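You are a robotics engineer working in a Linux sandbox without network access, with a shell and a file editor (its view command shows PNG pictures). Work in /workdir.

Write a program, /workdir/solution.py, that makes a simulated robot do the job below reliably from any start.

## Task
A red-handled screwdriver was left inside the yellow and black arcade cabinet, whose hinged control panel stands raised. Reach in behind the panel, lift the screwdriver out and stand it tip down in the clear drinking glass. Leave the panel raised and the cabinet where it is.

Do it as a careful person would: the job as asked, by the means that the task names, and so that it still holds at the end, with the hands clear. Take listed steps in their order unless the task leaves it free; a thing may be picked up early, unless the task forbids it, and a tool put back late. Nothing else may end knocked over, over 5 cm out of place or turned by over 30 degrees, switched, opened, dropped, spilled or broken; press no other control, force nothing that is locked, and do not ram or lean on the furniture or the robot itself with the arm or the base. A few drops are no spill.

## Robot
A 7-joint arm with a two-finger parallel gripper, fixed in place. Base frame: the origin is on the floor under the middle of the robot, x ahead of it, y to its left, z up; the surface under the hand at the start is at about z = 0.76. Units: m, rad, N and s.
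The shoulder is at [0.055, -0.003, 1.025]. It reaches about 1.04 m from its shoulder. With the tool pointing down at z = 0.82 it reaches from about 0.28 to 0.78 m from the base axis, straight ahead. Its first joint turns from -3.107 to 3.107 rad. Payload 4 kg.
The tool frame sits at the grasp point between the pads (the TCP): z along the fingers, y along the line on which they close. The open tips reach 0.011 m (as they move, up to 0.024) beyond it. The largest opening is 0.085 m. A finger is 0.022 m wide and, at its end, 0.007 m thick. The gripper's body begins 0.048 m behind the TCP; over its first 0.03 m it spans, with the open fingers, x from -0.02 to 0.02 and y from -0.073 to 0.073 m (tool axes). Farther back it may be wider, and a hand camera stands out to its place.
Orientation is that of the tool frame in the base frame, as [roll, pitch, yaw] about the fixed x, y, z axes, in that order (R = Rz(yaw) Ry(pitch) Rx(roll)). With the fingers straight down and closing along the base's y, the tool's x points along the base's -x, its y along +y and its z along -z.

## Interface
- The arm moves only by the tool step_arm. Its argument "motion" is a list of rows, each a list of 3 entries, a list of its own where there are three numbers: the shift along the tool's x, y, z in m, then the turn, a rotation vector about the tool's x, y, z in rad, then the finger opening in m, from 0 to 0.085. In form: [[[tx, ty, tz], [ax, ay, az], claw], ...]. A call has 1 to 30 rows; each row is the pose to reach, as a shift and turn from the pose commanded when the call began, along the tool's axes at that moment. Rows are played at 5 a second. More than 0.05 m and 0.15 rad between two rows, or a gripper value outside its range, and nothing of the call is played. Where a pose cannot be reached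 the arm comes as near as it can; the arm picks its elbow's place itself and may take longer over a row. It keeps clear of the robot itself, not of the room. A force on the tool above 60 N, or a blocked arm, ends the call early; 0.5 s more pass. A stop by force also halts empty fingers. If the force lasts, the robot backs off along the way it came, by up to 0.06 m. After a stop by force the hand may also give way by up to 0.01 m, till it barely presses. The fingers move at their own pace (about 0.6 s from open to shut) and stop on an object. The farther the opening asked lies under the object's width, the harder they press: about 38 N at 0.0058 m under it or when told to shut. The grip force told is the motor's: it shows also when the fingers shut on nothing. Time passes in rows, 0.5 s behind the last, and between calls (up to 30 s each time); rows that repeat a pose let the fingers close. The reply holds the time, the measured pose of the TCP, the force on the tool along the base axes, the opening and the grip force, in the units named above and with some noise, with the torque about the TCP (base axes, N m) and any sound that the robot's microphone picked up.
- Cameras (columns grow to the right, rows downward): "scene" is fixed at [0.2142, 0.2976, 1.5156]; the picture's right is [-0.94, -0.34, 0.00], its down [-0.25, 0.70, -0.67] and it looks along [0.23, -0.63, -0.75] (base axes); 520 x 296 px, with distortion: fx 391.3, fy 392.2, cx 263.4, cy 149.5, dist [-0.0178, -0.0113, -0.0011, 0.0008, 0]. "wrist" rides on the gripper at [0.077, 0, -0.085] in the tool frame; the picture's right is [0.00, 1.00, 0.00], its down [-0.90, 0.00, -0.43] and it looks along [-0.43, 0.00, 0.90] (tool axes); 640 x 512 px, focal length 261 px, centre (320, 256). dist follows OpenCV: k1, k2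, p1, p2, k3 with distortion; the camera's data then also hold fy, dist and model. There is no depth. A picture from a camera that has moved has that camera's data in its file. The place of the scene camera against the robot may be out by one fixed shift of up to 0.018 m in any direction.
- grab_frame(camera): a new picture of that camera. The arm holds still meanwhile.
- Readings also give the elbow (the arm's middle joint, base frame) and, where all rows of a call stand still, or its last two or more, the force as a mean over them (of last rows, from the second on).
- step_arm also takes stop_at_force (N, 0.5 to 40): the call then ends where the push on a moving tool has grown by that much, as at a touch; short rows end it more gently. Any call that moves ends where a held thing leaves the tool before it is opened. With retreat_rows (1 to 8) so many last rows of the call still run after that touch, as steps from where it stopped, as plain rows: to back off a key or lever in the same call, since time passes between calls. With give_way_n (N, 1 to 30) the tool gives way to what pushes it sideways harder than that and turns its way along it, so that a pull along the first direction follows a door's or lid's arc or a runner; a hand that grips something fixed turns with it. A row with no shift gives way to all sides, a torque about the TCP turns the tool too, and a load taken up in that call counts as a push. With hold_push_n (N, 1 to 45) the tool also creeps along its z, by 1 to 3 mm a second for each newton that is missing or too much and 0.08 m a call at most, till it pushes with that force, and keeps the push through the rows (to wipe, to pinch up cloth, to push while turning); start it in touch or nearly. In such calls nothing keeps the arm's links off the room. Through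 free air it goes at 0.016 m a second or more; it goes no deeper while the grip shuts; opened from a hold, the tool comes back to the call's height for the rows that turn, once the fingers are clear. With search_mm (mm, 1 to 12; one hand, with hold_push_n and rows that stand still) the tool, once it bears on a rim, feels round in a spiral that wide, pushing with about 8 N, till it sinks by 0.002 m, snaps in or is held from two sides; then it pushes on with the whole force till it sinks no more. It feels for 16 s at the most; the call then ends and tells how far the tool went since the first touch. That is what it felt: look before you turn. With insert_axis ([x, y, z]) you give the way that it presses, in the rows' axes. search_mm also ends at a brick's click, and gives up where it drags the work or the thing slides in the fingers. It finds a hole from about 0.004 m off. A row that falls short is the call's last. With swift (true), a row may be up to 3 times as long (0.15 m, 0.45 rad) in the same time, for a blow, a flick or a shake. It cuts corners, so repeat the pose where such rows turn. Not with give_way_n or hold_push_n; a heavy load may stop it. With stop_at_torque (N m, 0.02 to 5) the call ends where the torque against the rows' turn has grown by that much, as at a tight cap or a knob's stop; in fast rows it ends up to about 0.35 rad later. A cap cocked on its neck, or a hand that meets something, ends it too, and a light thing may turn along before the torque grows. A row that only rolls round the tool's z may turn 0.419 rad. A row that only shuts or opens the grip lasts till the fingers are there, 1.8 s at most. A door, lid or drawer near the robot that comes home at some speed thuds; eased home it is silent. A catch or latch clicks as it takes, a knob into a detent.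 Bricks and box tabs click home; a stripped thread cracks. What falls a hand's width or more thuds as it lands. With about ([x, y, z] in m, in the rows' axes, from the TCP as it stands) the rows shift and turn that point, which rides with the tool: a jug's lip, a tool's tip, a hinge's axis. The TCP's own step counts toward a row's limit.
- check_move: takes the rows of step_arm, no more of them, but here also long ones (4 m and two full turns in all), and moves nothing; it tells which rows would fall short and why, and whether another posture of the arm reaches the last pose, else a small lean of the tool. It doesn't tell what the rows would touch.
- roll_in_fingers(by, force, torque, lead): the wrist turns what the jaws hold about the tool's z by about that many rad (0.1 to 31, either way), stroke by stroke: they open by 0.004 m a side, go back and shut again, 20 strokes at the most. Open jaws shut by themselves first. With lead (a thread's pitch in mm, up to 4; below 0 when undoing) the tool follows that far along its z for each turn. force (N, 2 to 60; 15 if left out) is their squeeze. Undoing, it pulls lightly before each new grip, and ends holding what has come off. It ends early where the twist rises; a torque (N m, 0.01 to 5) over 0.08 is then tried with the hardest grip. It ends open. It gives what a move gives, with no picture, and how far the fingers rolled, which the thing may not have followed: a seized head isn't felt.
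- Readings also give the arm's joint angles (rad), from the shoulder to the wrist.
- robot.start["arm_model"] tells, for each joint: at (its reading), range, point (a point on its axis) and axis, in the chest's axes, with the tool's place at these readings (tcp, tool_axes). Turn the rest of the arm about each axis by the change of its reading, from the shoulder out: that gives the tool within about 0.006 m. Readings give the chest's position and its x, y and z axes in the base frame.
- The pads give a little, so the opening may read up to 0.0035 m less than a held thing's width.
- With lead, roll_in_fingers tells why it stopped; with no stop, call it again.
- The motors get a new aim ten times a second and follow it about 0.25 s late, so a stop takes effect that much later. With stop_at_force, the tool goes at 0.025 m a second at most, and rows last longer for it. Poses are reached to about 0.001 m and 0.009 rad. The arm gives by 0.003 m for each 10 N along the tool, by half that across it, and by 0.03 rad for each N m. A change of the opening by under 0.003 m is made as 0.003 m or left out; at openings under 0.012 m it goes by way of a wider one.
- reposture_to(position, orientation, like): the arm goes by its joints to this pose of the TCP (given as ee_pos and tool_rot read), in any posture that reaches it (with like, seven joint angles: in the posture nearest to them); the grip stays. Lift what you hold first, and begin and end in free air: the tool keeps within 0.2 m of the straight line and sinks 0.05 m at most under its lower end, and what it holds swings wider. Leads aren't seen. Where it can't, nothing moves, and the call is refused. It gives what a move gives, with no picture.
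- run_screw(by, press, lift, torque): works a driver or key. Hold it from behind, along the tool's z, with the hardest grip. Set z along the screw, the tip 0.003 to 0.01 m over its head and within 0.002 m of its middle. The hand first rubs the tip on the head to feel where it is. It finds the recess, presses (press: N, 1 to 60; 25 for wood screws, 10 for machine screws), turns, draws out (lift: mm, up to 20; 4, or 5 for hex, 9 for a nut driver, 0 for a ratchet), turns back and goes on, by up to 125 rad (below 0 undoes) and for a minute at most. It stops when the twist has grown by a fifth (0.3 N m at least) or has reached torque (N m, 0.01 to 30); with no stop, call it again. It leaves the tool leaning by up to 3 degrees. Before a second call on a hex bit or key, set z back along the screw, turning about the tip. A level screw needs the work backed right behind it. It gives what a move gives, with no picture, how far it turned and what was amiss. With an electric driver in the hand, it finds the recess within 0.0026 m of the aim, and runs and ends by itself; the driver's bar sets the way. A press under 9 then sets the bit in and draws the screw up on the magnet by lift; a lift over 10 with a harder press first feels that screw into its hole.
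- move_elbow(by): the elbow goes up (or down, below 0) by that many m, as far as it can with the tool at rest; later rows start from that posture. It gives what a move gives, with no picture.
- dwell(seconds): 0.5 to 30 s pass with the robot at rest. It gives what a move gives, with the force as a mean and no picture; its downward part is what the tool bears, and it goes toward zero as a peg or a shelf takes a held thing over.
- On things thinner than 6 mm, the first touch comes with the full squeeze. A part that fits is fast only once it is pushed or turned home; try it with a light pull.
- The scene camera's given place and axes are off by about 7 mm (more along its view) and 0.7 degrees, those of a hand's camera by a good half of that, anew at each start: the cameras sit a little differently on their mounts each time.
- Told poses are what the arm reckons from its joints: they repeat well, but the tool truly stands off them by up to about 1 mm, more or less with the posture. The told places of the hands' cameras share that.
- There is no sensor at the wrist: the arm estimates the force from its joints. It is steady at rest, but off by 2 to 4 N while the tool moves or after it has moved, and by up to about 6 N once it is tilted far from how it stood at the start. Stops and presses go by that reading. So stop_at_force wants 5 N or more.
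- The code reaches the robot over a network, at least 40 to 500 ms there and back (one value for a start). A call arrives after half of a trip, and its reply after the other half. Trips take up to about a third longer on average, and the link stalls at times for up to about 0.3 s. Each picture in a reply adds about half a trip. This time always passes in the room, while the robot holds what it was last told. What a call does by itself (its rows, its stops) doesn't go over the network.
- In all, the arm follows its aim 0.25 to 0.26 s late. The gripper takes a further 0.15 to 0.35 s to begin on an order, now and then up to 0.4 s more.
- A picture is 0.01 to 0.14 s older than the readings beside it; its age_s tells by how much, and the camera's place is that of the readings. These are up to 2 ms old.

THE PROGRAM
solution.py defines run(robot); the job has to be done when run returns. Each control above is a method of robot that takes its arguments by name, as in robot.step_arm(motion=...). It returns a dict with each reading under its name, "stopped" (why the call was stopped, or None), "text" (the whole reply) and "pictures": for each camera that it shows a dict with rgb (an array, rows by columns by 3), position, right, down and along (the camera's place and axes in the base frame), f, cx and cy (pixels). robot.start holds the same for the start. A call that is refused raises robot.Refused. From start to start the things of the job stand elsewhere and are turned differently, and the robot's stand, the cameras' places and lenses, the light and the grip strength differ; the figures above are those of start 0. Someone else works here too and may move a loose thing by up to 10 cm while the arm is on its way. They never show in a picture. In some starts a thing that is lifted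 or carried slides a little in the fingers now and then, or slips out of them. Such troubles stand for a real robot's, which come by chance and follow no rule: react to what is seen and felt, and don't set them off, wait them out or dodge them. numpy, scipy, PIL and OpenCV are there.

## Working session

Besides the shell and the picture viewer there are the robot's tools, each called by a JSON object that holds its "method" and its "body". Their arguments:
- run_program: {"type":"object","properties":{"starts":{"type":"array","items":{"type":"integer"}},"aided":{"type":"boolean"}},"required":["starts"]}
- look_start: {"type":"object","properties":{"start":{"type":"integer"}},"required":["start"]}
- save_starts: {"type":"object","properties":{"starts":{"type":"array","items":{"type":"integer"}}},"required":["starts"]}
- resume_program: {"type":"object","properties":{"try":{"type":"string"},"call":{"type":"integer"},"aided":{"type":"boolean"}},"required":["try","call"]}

Start 0 reads:
t: 0.0
ee_pos: [0.2477, -0.3507, 1.0762]
tool_rot: [3.141, 0.0, 3.142]
ft_force: [0.0, 0.0, 0.0]
moment: [0.0, 0.0, 0.0]
opening: 0.0851
grasp_force: 0.0
joint angles: [-1.077, 0.209, 0.007, 1.524, -0.002, 1.408, -2.058]
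elbow: [0.0969, -0.0791, 1.4359]
chest position: [0.0001, 0.0, 1.0248]
chest axes: [[1.0, -0.0002, 0.0], [0.0002, 1.0, 0.0], [0.0, 0.0, 1.0]]
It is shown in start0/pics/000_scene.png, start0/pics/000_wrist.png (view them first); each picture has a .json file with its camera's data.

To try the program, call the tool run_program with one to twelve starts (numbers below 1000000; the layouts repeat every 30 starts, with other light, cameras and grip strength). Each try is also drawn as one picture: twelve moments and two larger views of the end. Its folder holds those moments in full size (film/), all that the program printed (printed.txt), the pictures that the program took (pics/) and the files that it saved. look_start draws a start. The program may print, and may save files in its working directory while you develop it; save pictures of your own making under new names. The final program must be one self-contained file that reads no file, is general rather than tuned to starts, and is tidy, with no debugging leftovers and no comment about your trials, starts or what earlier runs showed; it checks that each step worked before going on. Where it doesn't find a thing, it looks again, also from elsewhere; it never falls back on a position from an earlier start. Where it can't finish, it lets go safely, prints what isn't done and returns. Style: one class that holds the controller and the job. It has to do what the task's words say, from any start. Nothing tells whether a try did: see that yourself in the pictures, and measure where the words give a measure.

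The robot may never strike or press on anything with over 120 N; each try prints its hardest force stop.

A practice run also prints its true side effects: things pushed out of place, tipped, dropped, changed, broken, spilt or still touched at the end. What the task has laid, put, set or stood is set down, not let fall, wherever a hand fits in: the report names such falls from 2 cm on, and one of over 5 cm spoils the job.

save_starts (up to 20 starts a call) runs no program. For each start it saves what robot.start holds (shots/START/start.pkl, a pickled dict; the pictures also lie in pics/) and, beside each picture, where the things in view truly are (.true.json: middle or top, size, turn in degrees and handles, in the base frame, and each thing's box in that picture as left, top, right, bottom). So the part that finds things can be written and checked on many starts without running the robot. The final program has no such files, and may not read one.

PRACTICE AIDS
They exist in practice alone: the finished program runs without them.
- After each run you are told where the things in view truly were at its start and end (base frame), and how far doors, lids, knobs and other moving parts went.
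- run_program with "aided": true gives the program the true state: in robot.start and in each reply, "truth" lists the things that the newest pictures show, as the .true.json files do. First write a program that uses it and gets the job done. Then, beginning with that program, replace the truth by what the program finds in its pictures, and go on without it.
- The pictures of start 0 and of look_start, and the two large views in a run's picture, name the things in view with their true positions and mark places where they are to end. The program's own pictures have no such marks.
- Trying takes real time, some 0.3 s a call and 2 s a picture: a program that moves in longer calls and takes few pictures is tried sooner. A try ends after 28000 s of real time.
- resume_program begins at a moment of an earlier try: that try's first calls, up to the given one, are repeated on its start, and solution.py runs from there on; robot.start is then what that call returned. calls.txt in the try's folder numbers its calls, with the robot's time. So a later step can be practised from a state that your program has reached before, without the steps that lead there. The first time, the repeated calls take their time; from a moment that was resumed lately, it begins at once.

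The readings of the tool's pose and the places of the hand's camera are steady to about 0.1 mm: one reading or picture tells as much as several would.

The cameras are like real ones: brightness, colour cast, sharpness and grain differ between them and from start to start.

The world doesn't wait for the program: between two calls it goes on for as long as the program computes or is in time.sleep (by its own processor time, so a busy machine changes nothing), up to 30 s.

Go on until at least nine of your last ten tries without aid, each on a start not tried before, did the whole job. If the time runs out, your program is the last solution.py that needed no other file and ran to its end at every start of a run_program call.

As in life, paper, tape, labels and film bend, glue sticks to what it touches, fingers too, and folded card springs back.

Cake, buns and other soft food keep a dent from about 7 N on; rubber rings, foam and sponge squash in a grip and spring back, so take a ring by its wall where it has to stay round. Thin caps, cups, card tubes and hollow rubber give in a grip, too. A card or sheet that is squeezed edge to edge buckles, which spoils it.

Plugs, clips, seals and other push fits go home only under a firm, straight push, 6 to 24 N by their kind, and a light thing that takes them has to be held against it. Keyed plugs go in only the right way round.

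```bash
cd /workdir; ls -laR . | head -50; cat start0/pics/*.json; nproc; free -g; python3 -c "import cv2, scipy, numpy; print(cv2.__version__, scipy.__version__, numpy.__version__)"; pip list 2>/dev/null
```

```text
.:
total 16
drwxr-xr-x  4 agent agent 4096 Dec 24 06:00 .
drwxr-xr-x 22 root  root  4096 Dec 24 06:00 ..
drwxr-xr-x  2 agent agent 4096 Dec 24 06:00 pics
drwxr-xr-x  3 agent agent 4096 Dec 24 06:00 start0

./pics:
total 8
drwxr-xr-x 2 agent agent 4096 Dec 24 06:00 .
drwxr-xr-x 4 agent agent 4096 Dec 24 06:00 ..

./start0:
total 12
drwxr-xr-x 3 agent agent 4096 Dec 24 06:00 .
drwxr-xr-x 4 agent agent 4096 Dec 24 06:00 ..
drwxr-xr-x 2 agent agent 4096 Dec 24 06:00 pics

./start0/pics:
total 740
drwxr-xr-x 2 agent agent   4096 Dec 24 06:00 .
drwxr-xr-x 3 agent agent   4096 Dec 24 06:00 ..
-rw-r--r-- 1 agent agent    279 Jan  1  1970 000_scene.json
-rw-r--r-- 1 agent agent 251705 Jan  1  1970 000_scene.png
-rw-r--r-- 1 agent agent    196 Jan  1  1970 000_wrist.json
-rw-r--r-- 1 agent agent 483469 Jan  1  1970 000_wrist.png
{"position": [0.2142, 0.2976, 1.5156], "right": [-0.9399, -0.3414, 0.0], "down": [-0.2549, 0.7017, -0.6654], "along": [0.2272, -0.6254, -0.7465], "f": 391.3, "cx": 263.4, "cy": 149.5, "fy": 392.2, "dist": [-0.0178, -0.0113, -0.0011, 0.0008, 0], "model": "radial", "age_s": 0.076}{"position": [0.1697, -0.3503, 1.1614], "right": [-0.0004, 1.0, 0.0009], "down": [0.9032, -0.0001, 0.4293], "along": [0.4293, 0.0009, -0.9032], "f": 261.4, "cx": 320.0, "cy": 256.0, "age_s": 0.08}2
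               total        used        free      shared  buff/cache   available
Mem:               3           0           3           0           0           3
Swap:              0           0           0
4.12.0 1.16.1 2.3.5
```

View /workdir/start0/pics/000_scene.png

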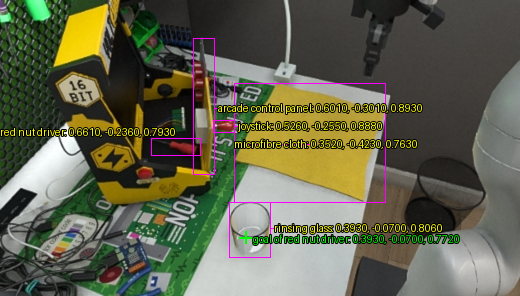

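View /workdir/start0/pics/000_wrist.png

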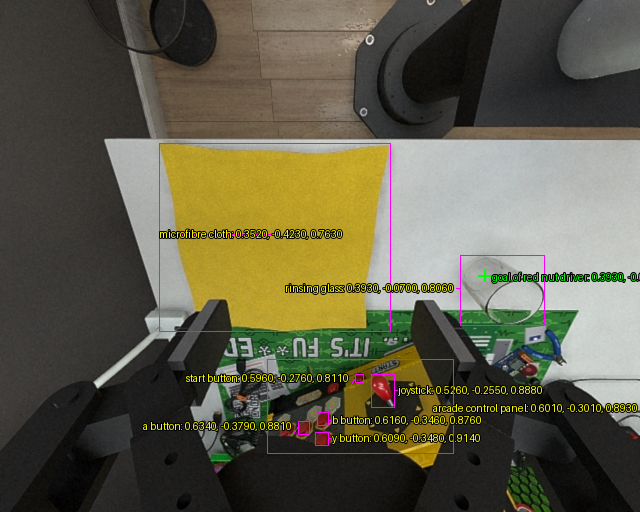

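{"method": "save_starts", "body": {"starts": [0,1,2,3,4,5,6,7,8,9,10,11,12,13,14,15,16,17,18,19]}}

```text
shots/0: start.pkl, pics/000_scene.true.json, pics/000_wrist.true.json
shots/1: start.pkl, pics/000_scene.true.json, pics/000_wrist.true.json
shots/2: start.pkl, pics/000_scene.true.json, pics/000_wrist.true.json
shots/3: start.pkl, pics/000_scene.true.json, pics/000_wrist.true.json
shots/4: start.pkl, pics/000_scene.true.json, pics/000_wrist.true.json
shots/5: start.pkl, pics/000_scene.true.json, pics/000_wrist.true.json
shots/6: start.pkl, pics/000_scene.true.json, pics/000_wrist.true.json
shots/7: start.pkl, pics/000_scene.true.json, pics/000_wrist.true.json
shots/8: start.pkl, pics/000_scene.true.json, pics/000_wrist.true.json
shots/9: start.pkl, pics/000_scene.true.json, pics/000_wrist.true.json
shots/10: start.pkl, pics/000_scene.true.json, pics/000_wrist.true.json
shots/11: start.pkl, pics/000_scene.true.json, pics/000_wrist.true.json
shots/12: start.pkl, pics/000_scene.true.json, pics/000_wrist.true.json
shots/13: start.pkl, pics/000_scene.true.json, pics/000_wrist.true.json
shots/14: start.pkl, pics/000_scene.true.json, pics/000_wrist.true.json
shots/15: start.pkl, pics/000_scene.true.json, pics/000_wrist.true.json
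shots/16: start.pkl, pics/000_scene.true.json, pics/000_wrist.true.json
shots/17: start.pkl, pics/000_scene.true.json, pics/000_wrist.true.json
shots/18: start.pkl, pics/000_scene.true.json, pics/000_wrist.true.json
shots/19: start.pkl, pics/000_scene.true.json, pics/000_wrist.true.json
```

{"method": "look_start", "body": {"start": 1}}

```text
t: 0.0
ee_pos: [0.4538, -0.074, 1.0889]
tool_rot: [3.142, 0.0, 3.142]
ft_force: [0.0, 0.0, 0.0]
moment: [0.0, 0.0, 0.0]
opening: 0.0851
grasp_force: 0.1
joint angles: [0.093, 0.213, 0.361, 1.489, -0.077, 1.454, -2.871]
elbow: [0.151, 0.0031, 1.4362]
chest position: [0.0001, 0.0, 1.0249]
chest axes: [[1.0, -0.0002, 0.0], [0.0002, 1.0, 0.0], [0.0, 0.0, 1.0]]
pictures: runs/002_start1/pics/000_scene.png, runs/002_start1/pics/000_wrist.png
```

```bash
cd /workdir; ls -R shots/0 runs; cat shots/0/pics/*.true.json; python3 -c "
import pickle
s=pickle.load(open('shots/0/start.pkl','rb'))
for k,v in s.items():
    if k!='pictures': print(k,v)
for k,v in s['pictures'].items():
    print(k,{a:(b if a!='rgb' else b.shape) for a,b in v.items()})
"
```

```text
runs:
002_start1

runs/002_start1:
pics

runs/002_start1/pics:
000_scene.json
000_scene.png
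000_wrist.json
000_wrist.png

shots/0:
pics
start.pkl

shots/0/pics:
000_scene.json
000_scene.png
000_scene.true.json
000_wrist.json
000_wrist.png
000_wrist.true.json
{"time_s": 0.0, "things": [{"name": "red nut driver", "centre": [0.661, -0.236, 0.793], "size": [0.025, 0.025, 0.134], "yaw": -90.0, "tilt": 87, "foot_top_z": [0.776, 0.811], "box": [151, 138, 200, 155]}, {"name": "beaker", "top": [0.393, -0.07, 0.772], "size": [0.049, 0.049], "yaw": 62.0}, {"name": "microfibre cloth", "centre": [0.352, -0.423, 0.763], "corners": [[0.508, -0.585, 0.765], [0.51, -0.262, 0.767], [0.188, -0.253, 0.763], [0.185, -0.577, 0.764]], "top_z": 0.768, "own_corners": [[0.188, -0.253, 0.763], [0.185, -0.577, 0.764], [0.508, -0.585, 0.765], [0.51, -0.262, 0.767]], "lies_open": 1.0, "box": [234, 83, 385, 202]}, {"name": "joystick", "centre": [0.526, -0.255, 0.888], "handles": [[0.519, -0.259, 0.887]], "moves": "turns", "axis": [-0.5, 0.87, 0.0], "pivot": [0.567, -0.232, 0.897], "now": -0.9, "shut_open": [0.0, -12.0], "box": [213, 120, 234, 132]}, {"name": "y button", "centre": [0.609, -0.348, 0.914], "handles": [[0.607, -0.35, 0.914]], "moves": "slides", "axis": [0.86, 0.49, 0.16], "now": -0.0, "shut_open": [0.0, 0.003]}, {"name": "arcade control panel", "centre": [0.601, -0.301, 0.893], "moves": "turns", "axis": [0.5, -0.87, 0.0], "pivot": [0.616, -0.301, 0.821], "now": 75.0, "shut_open": [0.0, 75.0], "box": [193, 38, 214, 174]}, {"name": "b button", "centre": [0.616, -0.346, 0.876], "handles": [[0.613, -0.348, 0.876]], "moves": "slides", "axis": [0.86, 0.49, 0.16], "now": -0.0, "shut_open": [0.0, 0.003]}, {"name": "rinsing glass", "centre": [0.393, -0.07, 0.806], "size": [0.08, 0.078, 0.092], "yaw": 62.0, "tilt": 0, "foot_top_z": [0.76, 0.852], "box": [229, 202, 270, 257]}, {"name": "a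 button", "centre": [0.634, -0.379, 0.881], "handles": [[0.631, -0.381, 0.88]], "moves": "slides", "axis": [0.86, 0.49, 0.16], "now": -0.0, "shut_open": [0.0, 0.003]}, {"name": "start button", "centre": [0.596, -0.276, 0.811], "handles": [[0.593, -0.278, 0.811]], "moves": "slides", "axis": [0.87, 0.5, 0.0], "now": -0.0, "shut_open": [0.0, 0.003]}]}{"time_s": 0.0, "things": [{"name": "red nut driver", "centre": [0.661, -0.236, 0.793], "size": [0.025, 0.025, 0.134], "yaw": -90.0, "tilt": 87, "foot_top_z": [0.776, 0.811]}, {"name": "beaker", "top": [0.393, -0.07, 0.772], "size": [0.049, 0.049], "yaw": 62.0}, {"name": "microfibre cloth", "centre": [0.352, -0.423, 0.763], "corners": [[0.508, -0.585, 0.765], [0.51, -0.262, 0.767], [0.188, -0.253, 0.763], [0.185, -0.577, 0.764]], "top_z": 0.768, "own_corners": [[0.188, -0.253, 0.763], [0.185, -0.577, 0.764], [0.508, -0.585, 0.765], [0.51, -0.262, 0.767]], "lies_open": 1.0, "box": [159, 143, 390, 331]}, {"name": "joystick", "centre": [0.526, -0.255, 0.888], "handles": [[0.519, -0.259, 0.887]], "moves": "turns", "axis": [-0.5, 0.87, 0.0], "pivot": [0.567, -0.232, 0.897], "now": -0.9, "shut_open": [0.0, -12.0], "box": [371, 374, 394, 407]}, {"name": "y button", "centre": [0.609, -0.348, 0.914], "handles": [[0.607, -0.35, 0.914]], "moves": "slides", "axis": [0.86, 0.49, 0.16], "now": -0.0, "shut_open": [0.0, 0.003], "box": [315, 432, 328, 445]}, {"name": "arcade control panel", "centre": [0.601, -0.301, 0.893], "moves": "turns", "axis": [0.5, -0.87, 0.0], "pivot": [0.616, -0.301, 0.821], "now": 75.0, "shut_open": [0.0, 75.0], "box": [267, 359, 453, 453]}, {"name": "b button", "centre": [0.616, -0.346, 0.876], "handles": [[0.613, -0.348, 0.876]], "moves": "slides", "axis": [0.86, 0.49, 0.16], "now": -0.0, "shut_open": [0.0, 0.003],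 "box": [317, 412, 328, 425]}, {"name": "rinsing glass", "centre": [0.393, -0.07, 0.806], "size": [0.08, 0.078, 0.092], "yaw": 62.0, "tilt": 0, "foot_top_z": [0.76, 0.852], "box": [460, 255, 544, 325]}, {"name": "a button", "centre": [0.634, -0.379, 0.881], "handles": [[0.631, -0.381, 0.88]], "moves": "slides", "axis": [0.86, 0.49, 0.16], "now": -0.0, "shut_open": [0.0, 0.003], "box": [298, 421, 309, 434]}, {"name": "start button", "centre": [0.596, -0.276, 0.811], "handles": [[0.593, -0.278, 0.811]], "moves": "slides", "axis": [0.87, 0.5, 0.0], "now": -0.0, "shut_open": [0.0, 0.003], "box": [355, 374, 363, 382]}]}stopped None
text t: 0.0
ee_pos: [0.2477, -0.3507, 1.0762]
tool_rot: [3.141, 0.0, 3.142]
ft_force: [0.0, 0.0, 0.0]
moment: [0.0, 0.0, 0.0]
opening: 0.0851
grasp_force: 0.0
joint angles: [-1.077, 0.209, 0.007, 1.524, -0.002, 1.408, -2.058]
elbow: [0.0969, -0.0791, 1.4359]
chest position: [0.0001, 0.0, 1.0248]
chest axes: [[1.0, -0.0002, 0.0], [0.0002, 1.0, 0.0], [0.0, 0.0, 1.0]]
t 0.0
ee_pos [0.2477, -0.3507, 1.0762]
tool_rot [3.141, 0.0, 3.142]
ft_force [0.0, 0.0, 0.0]
moment [0.0, 0.0, 0.0]
opening 0.0851
grasp_force 0.0
joint angles [-1.077, 0.209, 0.007, 1.524, -0.002, 1.408, -2.058]
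elbow [0.0969, -0.0791, 1.4359]
chest position [0.0001, 0.0, 1.0248]
chest axes [[1.0, -0.0002, 0.0], [0.0002, 1.0, 0.0], [0.0, 0.0, 1.0]]
arm_model {'at': [-1.07774, 0.20892, 0.00611, 1.52402, -0.00105, 1.40866, -2.05705], 'range': [[-3.05433, 3.05433], [-2.19911, 2.19911], [-3.05433, 3.05433], [0.03491, 2.53073], [-3.05433, 3.05433], [-2.04204, 2.04204], [-3.05433, 3.05433]], 'point': [[0.06, 0.0, -0.1284], [0.0553, -0.0025, 0.0], [0.0703, -0.044, 0.2058], [0.0966, -0.0795, 0.4116], [0.1985, -0.2583, 0.3779], [0.2476, -0.3506, 0.3608], [0.2477, -0.3505, 0.1934]], 'axis': [[0.0, 0.0, 1.0], [0.8809, 0.4734, 0.0], [-0.0982, 0.1828, -0.9782], [0.8837, 0.4681, -0.0013], [-0.4618, 0.8722, 0.1615], [0.8838, 0.4679, -0.0002], [0.0002, 0.0001, 1.0]], 'slides': [False, False, False, False, False, False, False], 'tcp': [0.2476, -0.3505, 0.0513], 'tool_axes': [[-1.0, -0.0008, 0.0002], [-0.0008, 1.0, -0.0001], [-0.0002, -0.0001, -1.0]]}
scene {'position': array([0.2142, 0.2976, 1.5156]), 'right': array([-0.9399, -0.3414,  0.    ]), 'down': array([-0.2549,  0.7017, -0.6654]), 'along': array([ 0.2272, -0.6254, -0.7465]), 'f': 391.3, 'cx': 263.4, 'cy': 149.5, 'fy': 392.2, 'dist': array([-0.0178, -0.0113, -0.0011,  0.0008,  0.    ]), 'model': 'radial', 'age_s': 0.076, 'rgb': (296, 520, 3)}
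wrist {'position': array([ 0.1697, -0.3503,  1.1614]), 'right': array([-4.e-04,  1.e+00,  9.e-04]), 'down': array([ 9.032e-01, -1.000e-04,  4.293e-01]), 'along': array([ 4.293e-01,  9.000e-04, -9.032e-01]), 'f': 261.4, 'cx': 320.0, 'cy': 256.0, 'age_s': 0.08, 'rgb': (512, 640, 3)}
```

{"method": "save_starts", "body": {"starts": [20,21,22,23,24,25,26,27,28,29]}}

```text
shots/20: start.pkl, pics/000_scene.true.json, pics/000_wrist.true.json
shots/21: start.pkl, pics/000_scene.true.json, pics/000_wrist.true.json
shots/22: start.pkl, pics/000_scene.true.json, pics/000_wrist.true.json
shots/23: start.pkl, pics/000_scene.true.json, pics/000_wrist.true.json
shots/24: start.pkl, pics/000_scene.true.json, pics/000_wrist.true.json
shots/25: start.pkl, pics/000_scene.true.json, pics/000_wrist.true.json
shots/26: start.pkl, pics/000_scene.true.json, pics/000_wrist.true.json
shots/27: start.pkl, pics/000_scene.true.json, pics/000_wrist.true.json
shots/28: start.pkl, pics/000_scene.true.json, pics/000_wrist.true.json
shots/29: start.pkl, pics/000_scene.true.json, pics/000_wrist.true.json
```

```bash
cd /workdir; mkdir -p dev; cat > dev/summ.py <<'E'
import pickle, json, numpy as np, cv2
ims=[];ws=[]
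for i in range(30):
    s=pickle.load(open(f'shots/{i}/start.pkl','rb'))
    T={t['name']:t for t in json.load(open(f'shots/{i}/pics/000_scene.true.json'))['things']}
    d=T['red nut driver'];g=T['rinsing glass'];p=T['arcade control panel']
    ax=np.array(p['axis']);n=np.array([-ax[1],ax[0],0]);rel=np.array(d['centre'])-p['pivot']
    print(i,'ee',s['ee_pos'],'cam',s['pictures']['scene']['position'],'drv',d['centre'],d['size'],d['yaw'],d['tilt'],d['foot_top_z'],'glass',g['centre'],g['size'],'piv',p['pivot'],p['axis'],p['now'],'rel %.3f %.3f'%(rel@n,rel@ax), 'cabyaw %.0f'%np.degrees(np.arctan2(n[1],n[0])), [k for k in T if k not in('red nut driver','rinsing glass','arcade control panel','beaker','joystick') and 'button' not in k])
    a=s['pictures']['scene']['rgb'].copy(); cv2.putText(a,str(i),(5,20),0,0.7,(255,0,255),2); ims.append(a)
    a=s['pictures']['wrist']['rgb'].copy(); cv2.putText(a,str(i),(5,20),0,0.7,(255,0,255),2); ws.append(a)
print(set(a.shape for a in ims),set(a.shape for a in ws))
for k in range(2):
    m=np.vstack([np.hstack([cv2.resize(a,(520,296)) for a in ims[k*15+r*3:k*15+r*3+3]]) for r in range(5)])
    cv2.imwrite(f'dev/scenes{k}.png',m[...,::-1])
m=np.vstack([np.hstack(ws[r*3:r*3+3]) for r in range(3)])
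cv2.imwrite(f'dev/wr0.png',m[...,::-1])
E
python3 dev/summ.py
```

```text
0 ee [0.2477, -0.3507, 1.0762] cam [0.2142 0.2976 1.5156] drv [0.661, -0.236, 0.793] [0.025, 0.025, 0.134] -90.0 87 [0.776, 0.811] glass [0.393, -0.07, 0.806] [0.08, 0.078, 0.092] piv [0.616, -0.301, 0.821] [0.5, -0.87, 0.0] 75.0 rel 0.072 -0.034 cabyaw 30 ['microfibre cloth']
1 ee [0.4538, -0.074, 1.0889] cam [0.3671 0.3692 1.5039] drv [0.661, -0.186, 0.793] [0.025, 0.025, 0.134] -90.0 87 [0.776, 0.811] glass [0.419, -0.066, 0.806] [0.08, 0.078, 0.092] piv [0.616, -0.251, 0.821] [0.5, -0.87, 0.0] 75.0 rel 0.072 -0.034 cabyaw 30 ['screen link lead', 'arcade cabinet', 'circuit board', 'thin white cable', 'blue nippers']Traceback (most recent call last):
  File "/workdir/dev/summ.py", line 6, in <module>
    d=T['red nut driver'];g=T['rinsing glass'];p=T['arcade control panel']
                                                 ~^^^^^^^^^^^^^^^^^^^^^^^^
KeyError: 'arcade control panel'
```

View /workdir/dev/scenes0.png

```text
The path /workdir/dev/scenes0.png does not exist. Please provide a valid path.
```

View /workdir/dev/scenes1.png

```text
The path /workdir/dev/scenes1.png does not exist. Please provide a valid path.
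```

```bash
cd /workdir; cat > dev/summ.py <<'E'
import pickle, json, numpy as np, cv2
ims=[];ws=[]
for i in range(30):
    s=pickle.load(open(f'shots/{i}/start.pkl','rb'))
    T={t['name']:t for t in json.load(open(f'shots/{i}/pics/000_scene.true.json'))['things']}
    d=T.get('red nut driver',{});g=T.get('rinsing glass',{});p=T.get('arcade control panel',{});c=T.get('arcade cabinet',{})
    print(i,'ee',s['ee_pos'],'cam',s['pictures']['scene']['position'],'drv',d.get('centre'),d.get('yaw'),d.get('tilt'),d.get('foot_top_z'),'glass',g.get('centre'),g.get('size'),'piv',p.get('pivot'),p.get('axis'),p.get('now'),'cab',c.get('centre'),c.get('size'),c.get('yaw'))
    a=s['pictures']['scene']['rgb'].copy(); cv2.putText(a,str(i),(5,20),0,0.7,(255,0,255),2); ims.append(a)
    a=s['pictures']['wrist']['rgb'].copy(); cv2.putText(a,str(i),(5,20),0,0.7,(255,0,255),2); ws.append(a)
print(set(a.shape for a in ims),set(a.shape for a in ws))
for k in range(2):
    m=np.vstack([np.hstack([cv2.resize(a,(520,296)) for a in ims[k*15+r*3:k*15+r*3+3]]) for r in range(5)])
    cv2.imwrite(f'dev/scenes{k}.png',m[...,::-1])
m=np.vstack([np.hstack(ws[r*3:r*3+3]) for r in range(3)])
cv2.imwrite(f'dev/wr0.png',m[...,::-1])
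E
python3 dev/summ.py
```

```text
0 ee [0.2477, -0.3507, 1.0762] cam [0.2142 0.2976 1.5156] drv [0.661, -0.236, 0.793] -90.0 87 [0.776, 0.811] glass [0.393, -0.07, 0.806] [0.08, 0.078, 0.092] piv [0.616, -0.301, 0.821] [0.5, -0.87, 0.0] 75.0 cab None None None
1 ee [0.4538, -0.074, 1.0889] cam [0.3671 0.3692 1.5039] drv [0.661, -0.186, 0.793] -90.0 87 [0.776, 0.811] glass [0.419, -0.066, 0.806] [0.08, 0.078, 0.092] piv [0.616, -0.251, 0.821] [0.5, -0.87, 0.0] 75.0 cab [0.709, -0.197, 0.959] [0.357, 0.23, 0.398] -60.0
2 ee [0.1421, -0.3482, 1.0889] cam [ 0.5961 -0.8464  1.8885] drv [0.661, -0.286, 0.793] -90.0 87 [0.776, 0.811] glass [0.255, -0.166, 0.806] [0.08, 0.078, 0.092] piv None None None cab None None None
3 ee [0.2592, -0.3287, 1.0743] cam [0.5062 0.3691 1.4485] drv [0.661, -0.236, 0.793] -90.0 87 [0.776, 0.811] glass [0.357, -0.17, 0.806] [0.08, 0.078, 0.092] piv [0.616, -0.301, 0.821] [0.5, -0.87, 0.0] 75.0 cab None None None
4 ee [0.5191, 0.1602, 0.9906] cam [0.2337 0.4789 1.5045] drv [0.661, -0.236, 0.793] -90.0 87 [0.776, 0.811] glass None None piv None None None cab None None None
5 ee [0.5379, 0.0745, 1.0091] cam [0.1407 0.5689 1.3768] drv [0.661, -0.236, 0.793] -90.0 87 [0.776, 0.811] glass None None piv None None None cab None None None
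6 ee [0.3645, -0.3205, 1.0636] cam [0.1871 0.4728 1.8205] drv [0.661, -0.236, 0.793] -90.0 87 [0.776, 0.811] glass [0.39, -0.091, 0.806] [0.08, 0.078, 0.092] piv [0.616, -0.301, 0.821] [0.5, -0.87, 0.0] 75.0 cab [0.709, -0.247, 0.959] [0.357, 0.23, 0.398] -60.0
7 ee [0.4826, 0.0017, 1.0173] cam [ 0.6923 -0.713   1.8447] drv [0.661, -0.236, 0.793] -90.0 87 [0.776, 0.811] glass [0.397, -0.148, 0.806] [0.08, 0.078, 0.092] piv [0.616, -0.301, 0.821] [0.5, -0.87, 0.0] 75.0 cab [0.709, -0.247, 0.959] [0.357, 0.23, 0.398] -60.0
8 ee [0.3075, -0.3421, 1.0412] cam [0.202  0.3224 1.4084] drv [0.711, -0.186, 0.793] -90.0 87 [0.776, 0.811] glass [0.435, -0.146, 0.806] [0.08, 0.078, 0.092] piv [0.666, -0.251, 0.821] [0.5, -0.87, 0.0] 75.0 cab None None None
9 ee [0.463, -0.2333, 1.0616] cam [ 0.7371 -0.6411  1.5048] drv [0.661, -0.286, 0.793] -90.0 87 [0.776, 0.811] glass [0.289, -0.247, 0.806] [0.08, 0.078, 0.092] piv [0.616, -0.351, 0.821] [0.5, -0.87, 0.0] 75.0 cab [0.709, -0.297, 0.959] [0.357, 0.23, 0.398] -60.0
10 ee [0.4485, 0.0982, 1.0609] cam [ 0.6255 -0.5541  1.4986] drv [0.661, -0.186, 0.793] -90.0 87 [0.776, 0.811] glass [0.387, -0.025, 0.806] [0.08, 0.078, 0.092] piv [0.616, -0.251, 0.821] [0.5, -0.87, 0.0] 75.0 cab None None None
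11 ee [0.1355, -0.4398, 1.0404] cam [0.4593 0.3466 1.509 ] drv [0.661, -0.336, 0.793] -90.0 87 [0.776, 0.811] glass [0.276, -0.178, 0.806] [0.08, 0.078, 0.092] piv None None None cab None None None
12 ee [0.434, -0.1527, 1.0586] cam [ 0.6998 -0.9629  1.382 ] drv [0.661, -0.536, 0.793] -90.0 87 [0.776, 0.811] glass [0.318, -0.431, 0.806] [0.08, 0.078, 0.092] piv None None None cab None None None
13 ee [0.288, -0.3583, 1.0884] cam [0.3536 0.3606 1.4274] drv [0.661, -0.236, 0.793] -90.0 87 [0.776, 0.811] glass [0.384, -0.173, 0.806] [0.08, 0.078, 0.092] piv [0.616, -0.301, 0.821] [0.5, -0.87, 0.0] 75.0 cab None None None
14 ee [0.2366, -0.3942, 1.0851] cam [ 0.6576 -0.6734  1.5862] drv [0.661, -0.236, 0.793] -90.0 87 [0.776, 0.811] glass [0.233, -0.192, 0.806] [0.08, 0.078, 0.092] piv [0.616, -0.301, 0.821] [0.5, -0.87, 0.0] 75.0 cab None None None
15 ee [0.5345, -0.0978, 1.0053] cam [ 0.6516 -0.7137  1.4716] drv [0.661, -0.286, 0.793] -90.0 87 [0.776, 0.811] glass None None piv [0.616, -0.351, 0.821] [0.5, -0.87, 0.0] 75.0 cab [0.709, -0.297, 0.959] [0.357, 0.23, 0.398] -60.0
16 ee [0.5401, 0.0587, 0.9863] cam [ 0.8462 -0.8426  1.7106] drv [0.661, -0.236, 0.793] -90.0 87 [0.776, 0.811] glass None None piv None None None cab None None None
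17 ee [0.1028, -0.362, 1.0936] cam [0.407  0.3023 1.543 ] drv [0.661, -0.286, 0.793] -90.0 87 [0.776, 0.811] glass [0.253, -0.234, 0.806] [0.08, 0.078, 0.092] piv None None None cab None None None
18 ee [0.4366, -0.1688, 1.0878] cam [0.0685 0.4613 1.4274] drv [0.661, -0.186, 0.793] -90.0 87 [0.776, 0.811] glass [0.289, -0.041, 0.806] [0.08, 0.078, 0.092] piv [0.616, -0.251, 0.821] [0.5, -0.87, 0.0] 75.0 cab [0.709, -0.197, 0.959] [0.357, 0.23, 0.398] -60.0
19 ee [0.2955, -0.413, 1.0105] cam [0.2246 0.3242 1.4649] drv [0.661, -0.236, 0.793] -90.0 87 [0.776, 0.811] glass [0.329, -0.175, 0.806] [0.08, 0.078, 0.092] piv [0.616, -0.301, 0.821] [0.5, -0.87, 0.0] 75.0 cab None None None
20 ee [0.3034, -0.3412, 1.0792] cam [0.6256 0.55   1.3382] drv [0.711, -0.186, 0.793] -90.0 87 [0.776, 0.811] glass [0.357, -0.001, 0.806] [0.08, 0.078, 0.092] piv [0.666, -0.251, 0.821] [0.5, -0.87, 0.0] 75.0 cab None None None
21 ee [0.4756, -0.2628, 1.0134] cam [0.0758 0.701  1.717 ] drv [0.661, -0.236, 0.793] -90.0 87 [0.776, 0.811] glass [0.232, -0.094, 0.806] [0.08, 0.078, 0.092] piv [0.616, -0.301, 0.821] [0.5, -0.87, 0.0] 75.0 cab [0.709, -0.247, 0.959] [0.357, 0.23, 0.398] -60.0
22 ee [0.4774, 0.2601, 1.0607] cam [ 0.572  -0.5487  1.4892] drv [0.661, -0.186, 0.793] -90.0 87 [0.776, 0.811] glass None None piv None None None cab None None None
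23 ee [0.465, -0.1036, 1.0446] cam [0.3526 0.3663 1.4707] drv [0.661, -0.286, 0.793] -90.0 87 [0.776, 0.811] glass [0.339, -0.19, 0.806] [0.08, 0.078, 0.092] piv [0.616, -0.351, 0.821] [0.5, -0.87, 0.0] 75.0 cab [0.709, -0.297, 0.959] [0.357, 0.23, 0.398] -60.0
24 ee [0.433, -0.1527, 1.0743] cam [0.1395 0.5188 1.8642] drv [0.661, -0.186, 0.793] -90.0 87 [0.776, 0.811] glass [0.288, -0.094, 0.806] [0.08, 0.078, 0.092] piv [0.616, -0.251, 0.821] [0.5, -0.87, 0.0] 75.0 cab [0.709, -0.197, 0.959] [0.357, 0.23, 0.398] -60.0
25 ee [-0.1321, 0.3521, 1.0904] cam [0.6191 0.7663 1.4076] drv [0.186, 0.711, 0.793] 0.0 87 [0.776, 0.811] glass [0.018, 0.365, 0.806] [0.08, 0.078, 0.092] piv None None None cab None None None
26 ee [0.3666, -0.224, 0.9856] cam [0.265  0.2828 1.5819] drv [0.661, -0.286, 0.793] -90.0 87 [0.776, 0.811] glass [0.315, -0.124, 0.806] [0.08, 0.078, 0.092] piv [0.616, -0.351, 0.821] [0.5, -0.87, 0.0] 75.0 cab [0.709, -0.297, 0.959] [0.357, 0.23, 0.398] -60.0
27 ee [0.4174, 0.225, 1.0828] cam [-0.0223  0.525   1.3225] drv [0.775, 0.442, 0.793] -45.0 87 [0.776, 0.811] glass [0.549, 0.307, 0.806] [0.08, 0.078, 0.092] piv [0.79, 0.365, 0.821] [0.97, -0.26, 0.0] 75.0 cab None None None
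28 ee [0.3807, -0.2494, 1.0122] cam [ 0.3928 -0.933   1.5158] drv [0.661, -0.536, 0.793] -90.0 87 [0.776, 0.811] glass [0.29, -0.411, 0.806] [0.08, 0.078, 0.092] piv [0.616, -0.601, 0.821] [0.5, -0.87, 0.0] 75.0 cab None None None
29 ee [0.2665, -0.3757, 1.0004] cam [0.1549 0.3189 1.4341] drv [0.661, -0.186, 0.793] -90.0 87 [0.776, 0.811] glass [0.41, -0.084, 0.806] [0.08, 0.078, 0.092] piv [0.616, -0.251, 0.821] [0.5, -0.87, 0.0] 75.0 cab None None None
{(296, 520, 3)} {(512, 640, 3)}
```

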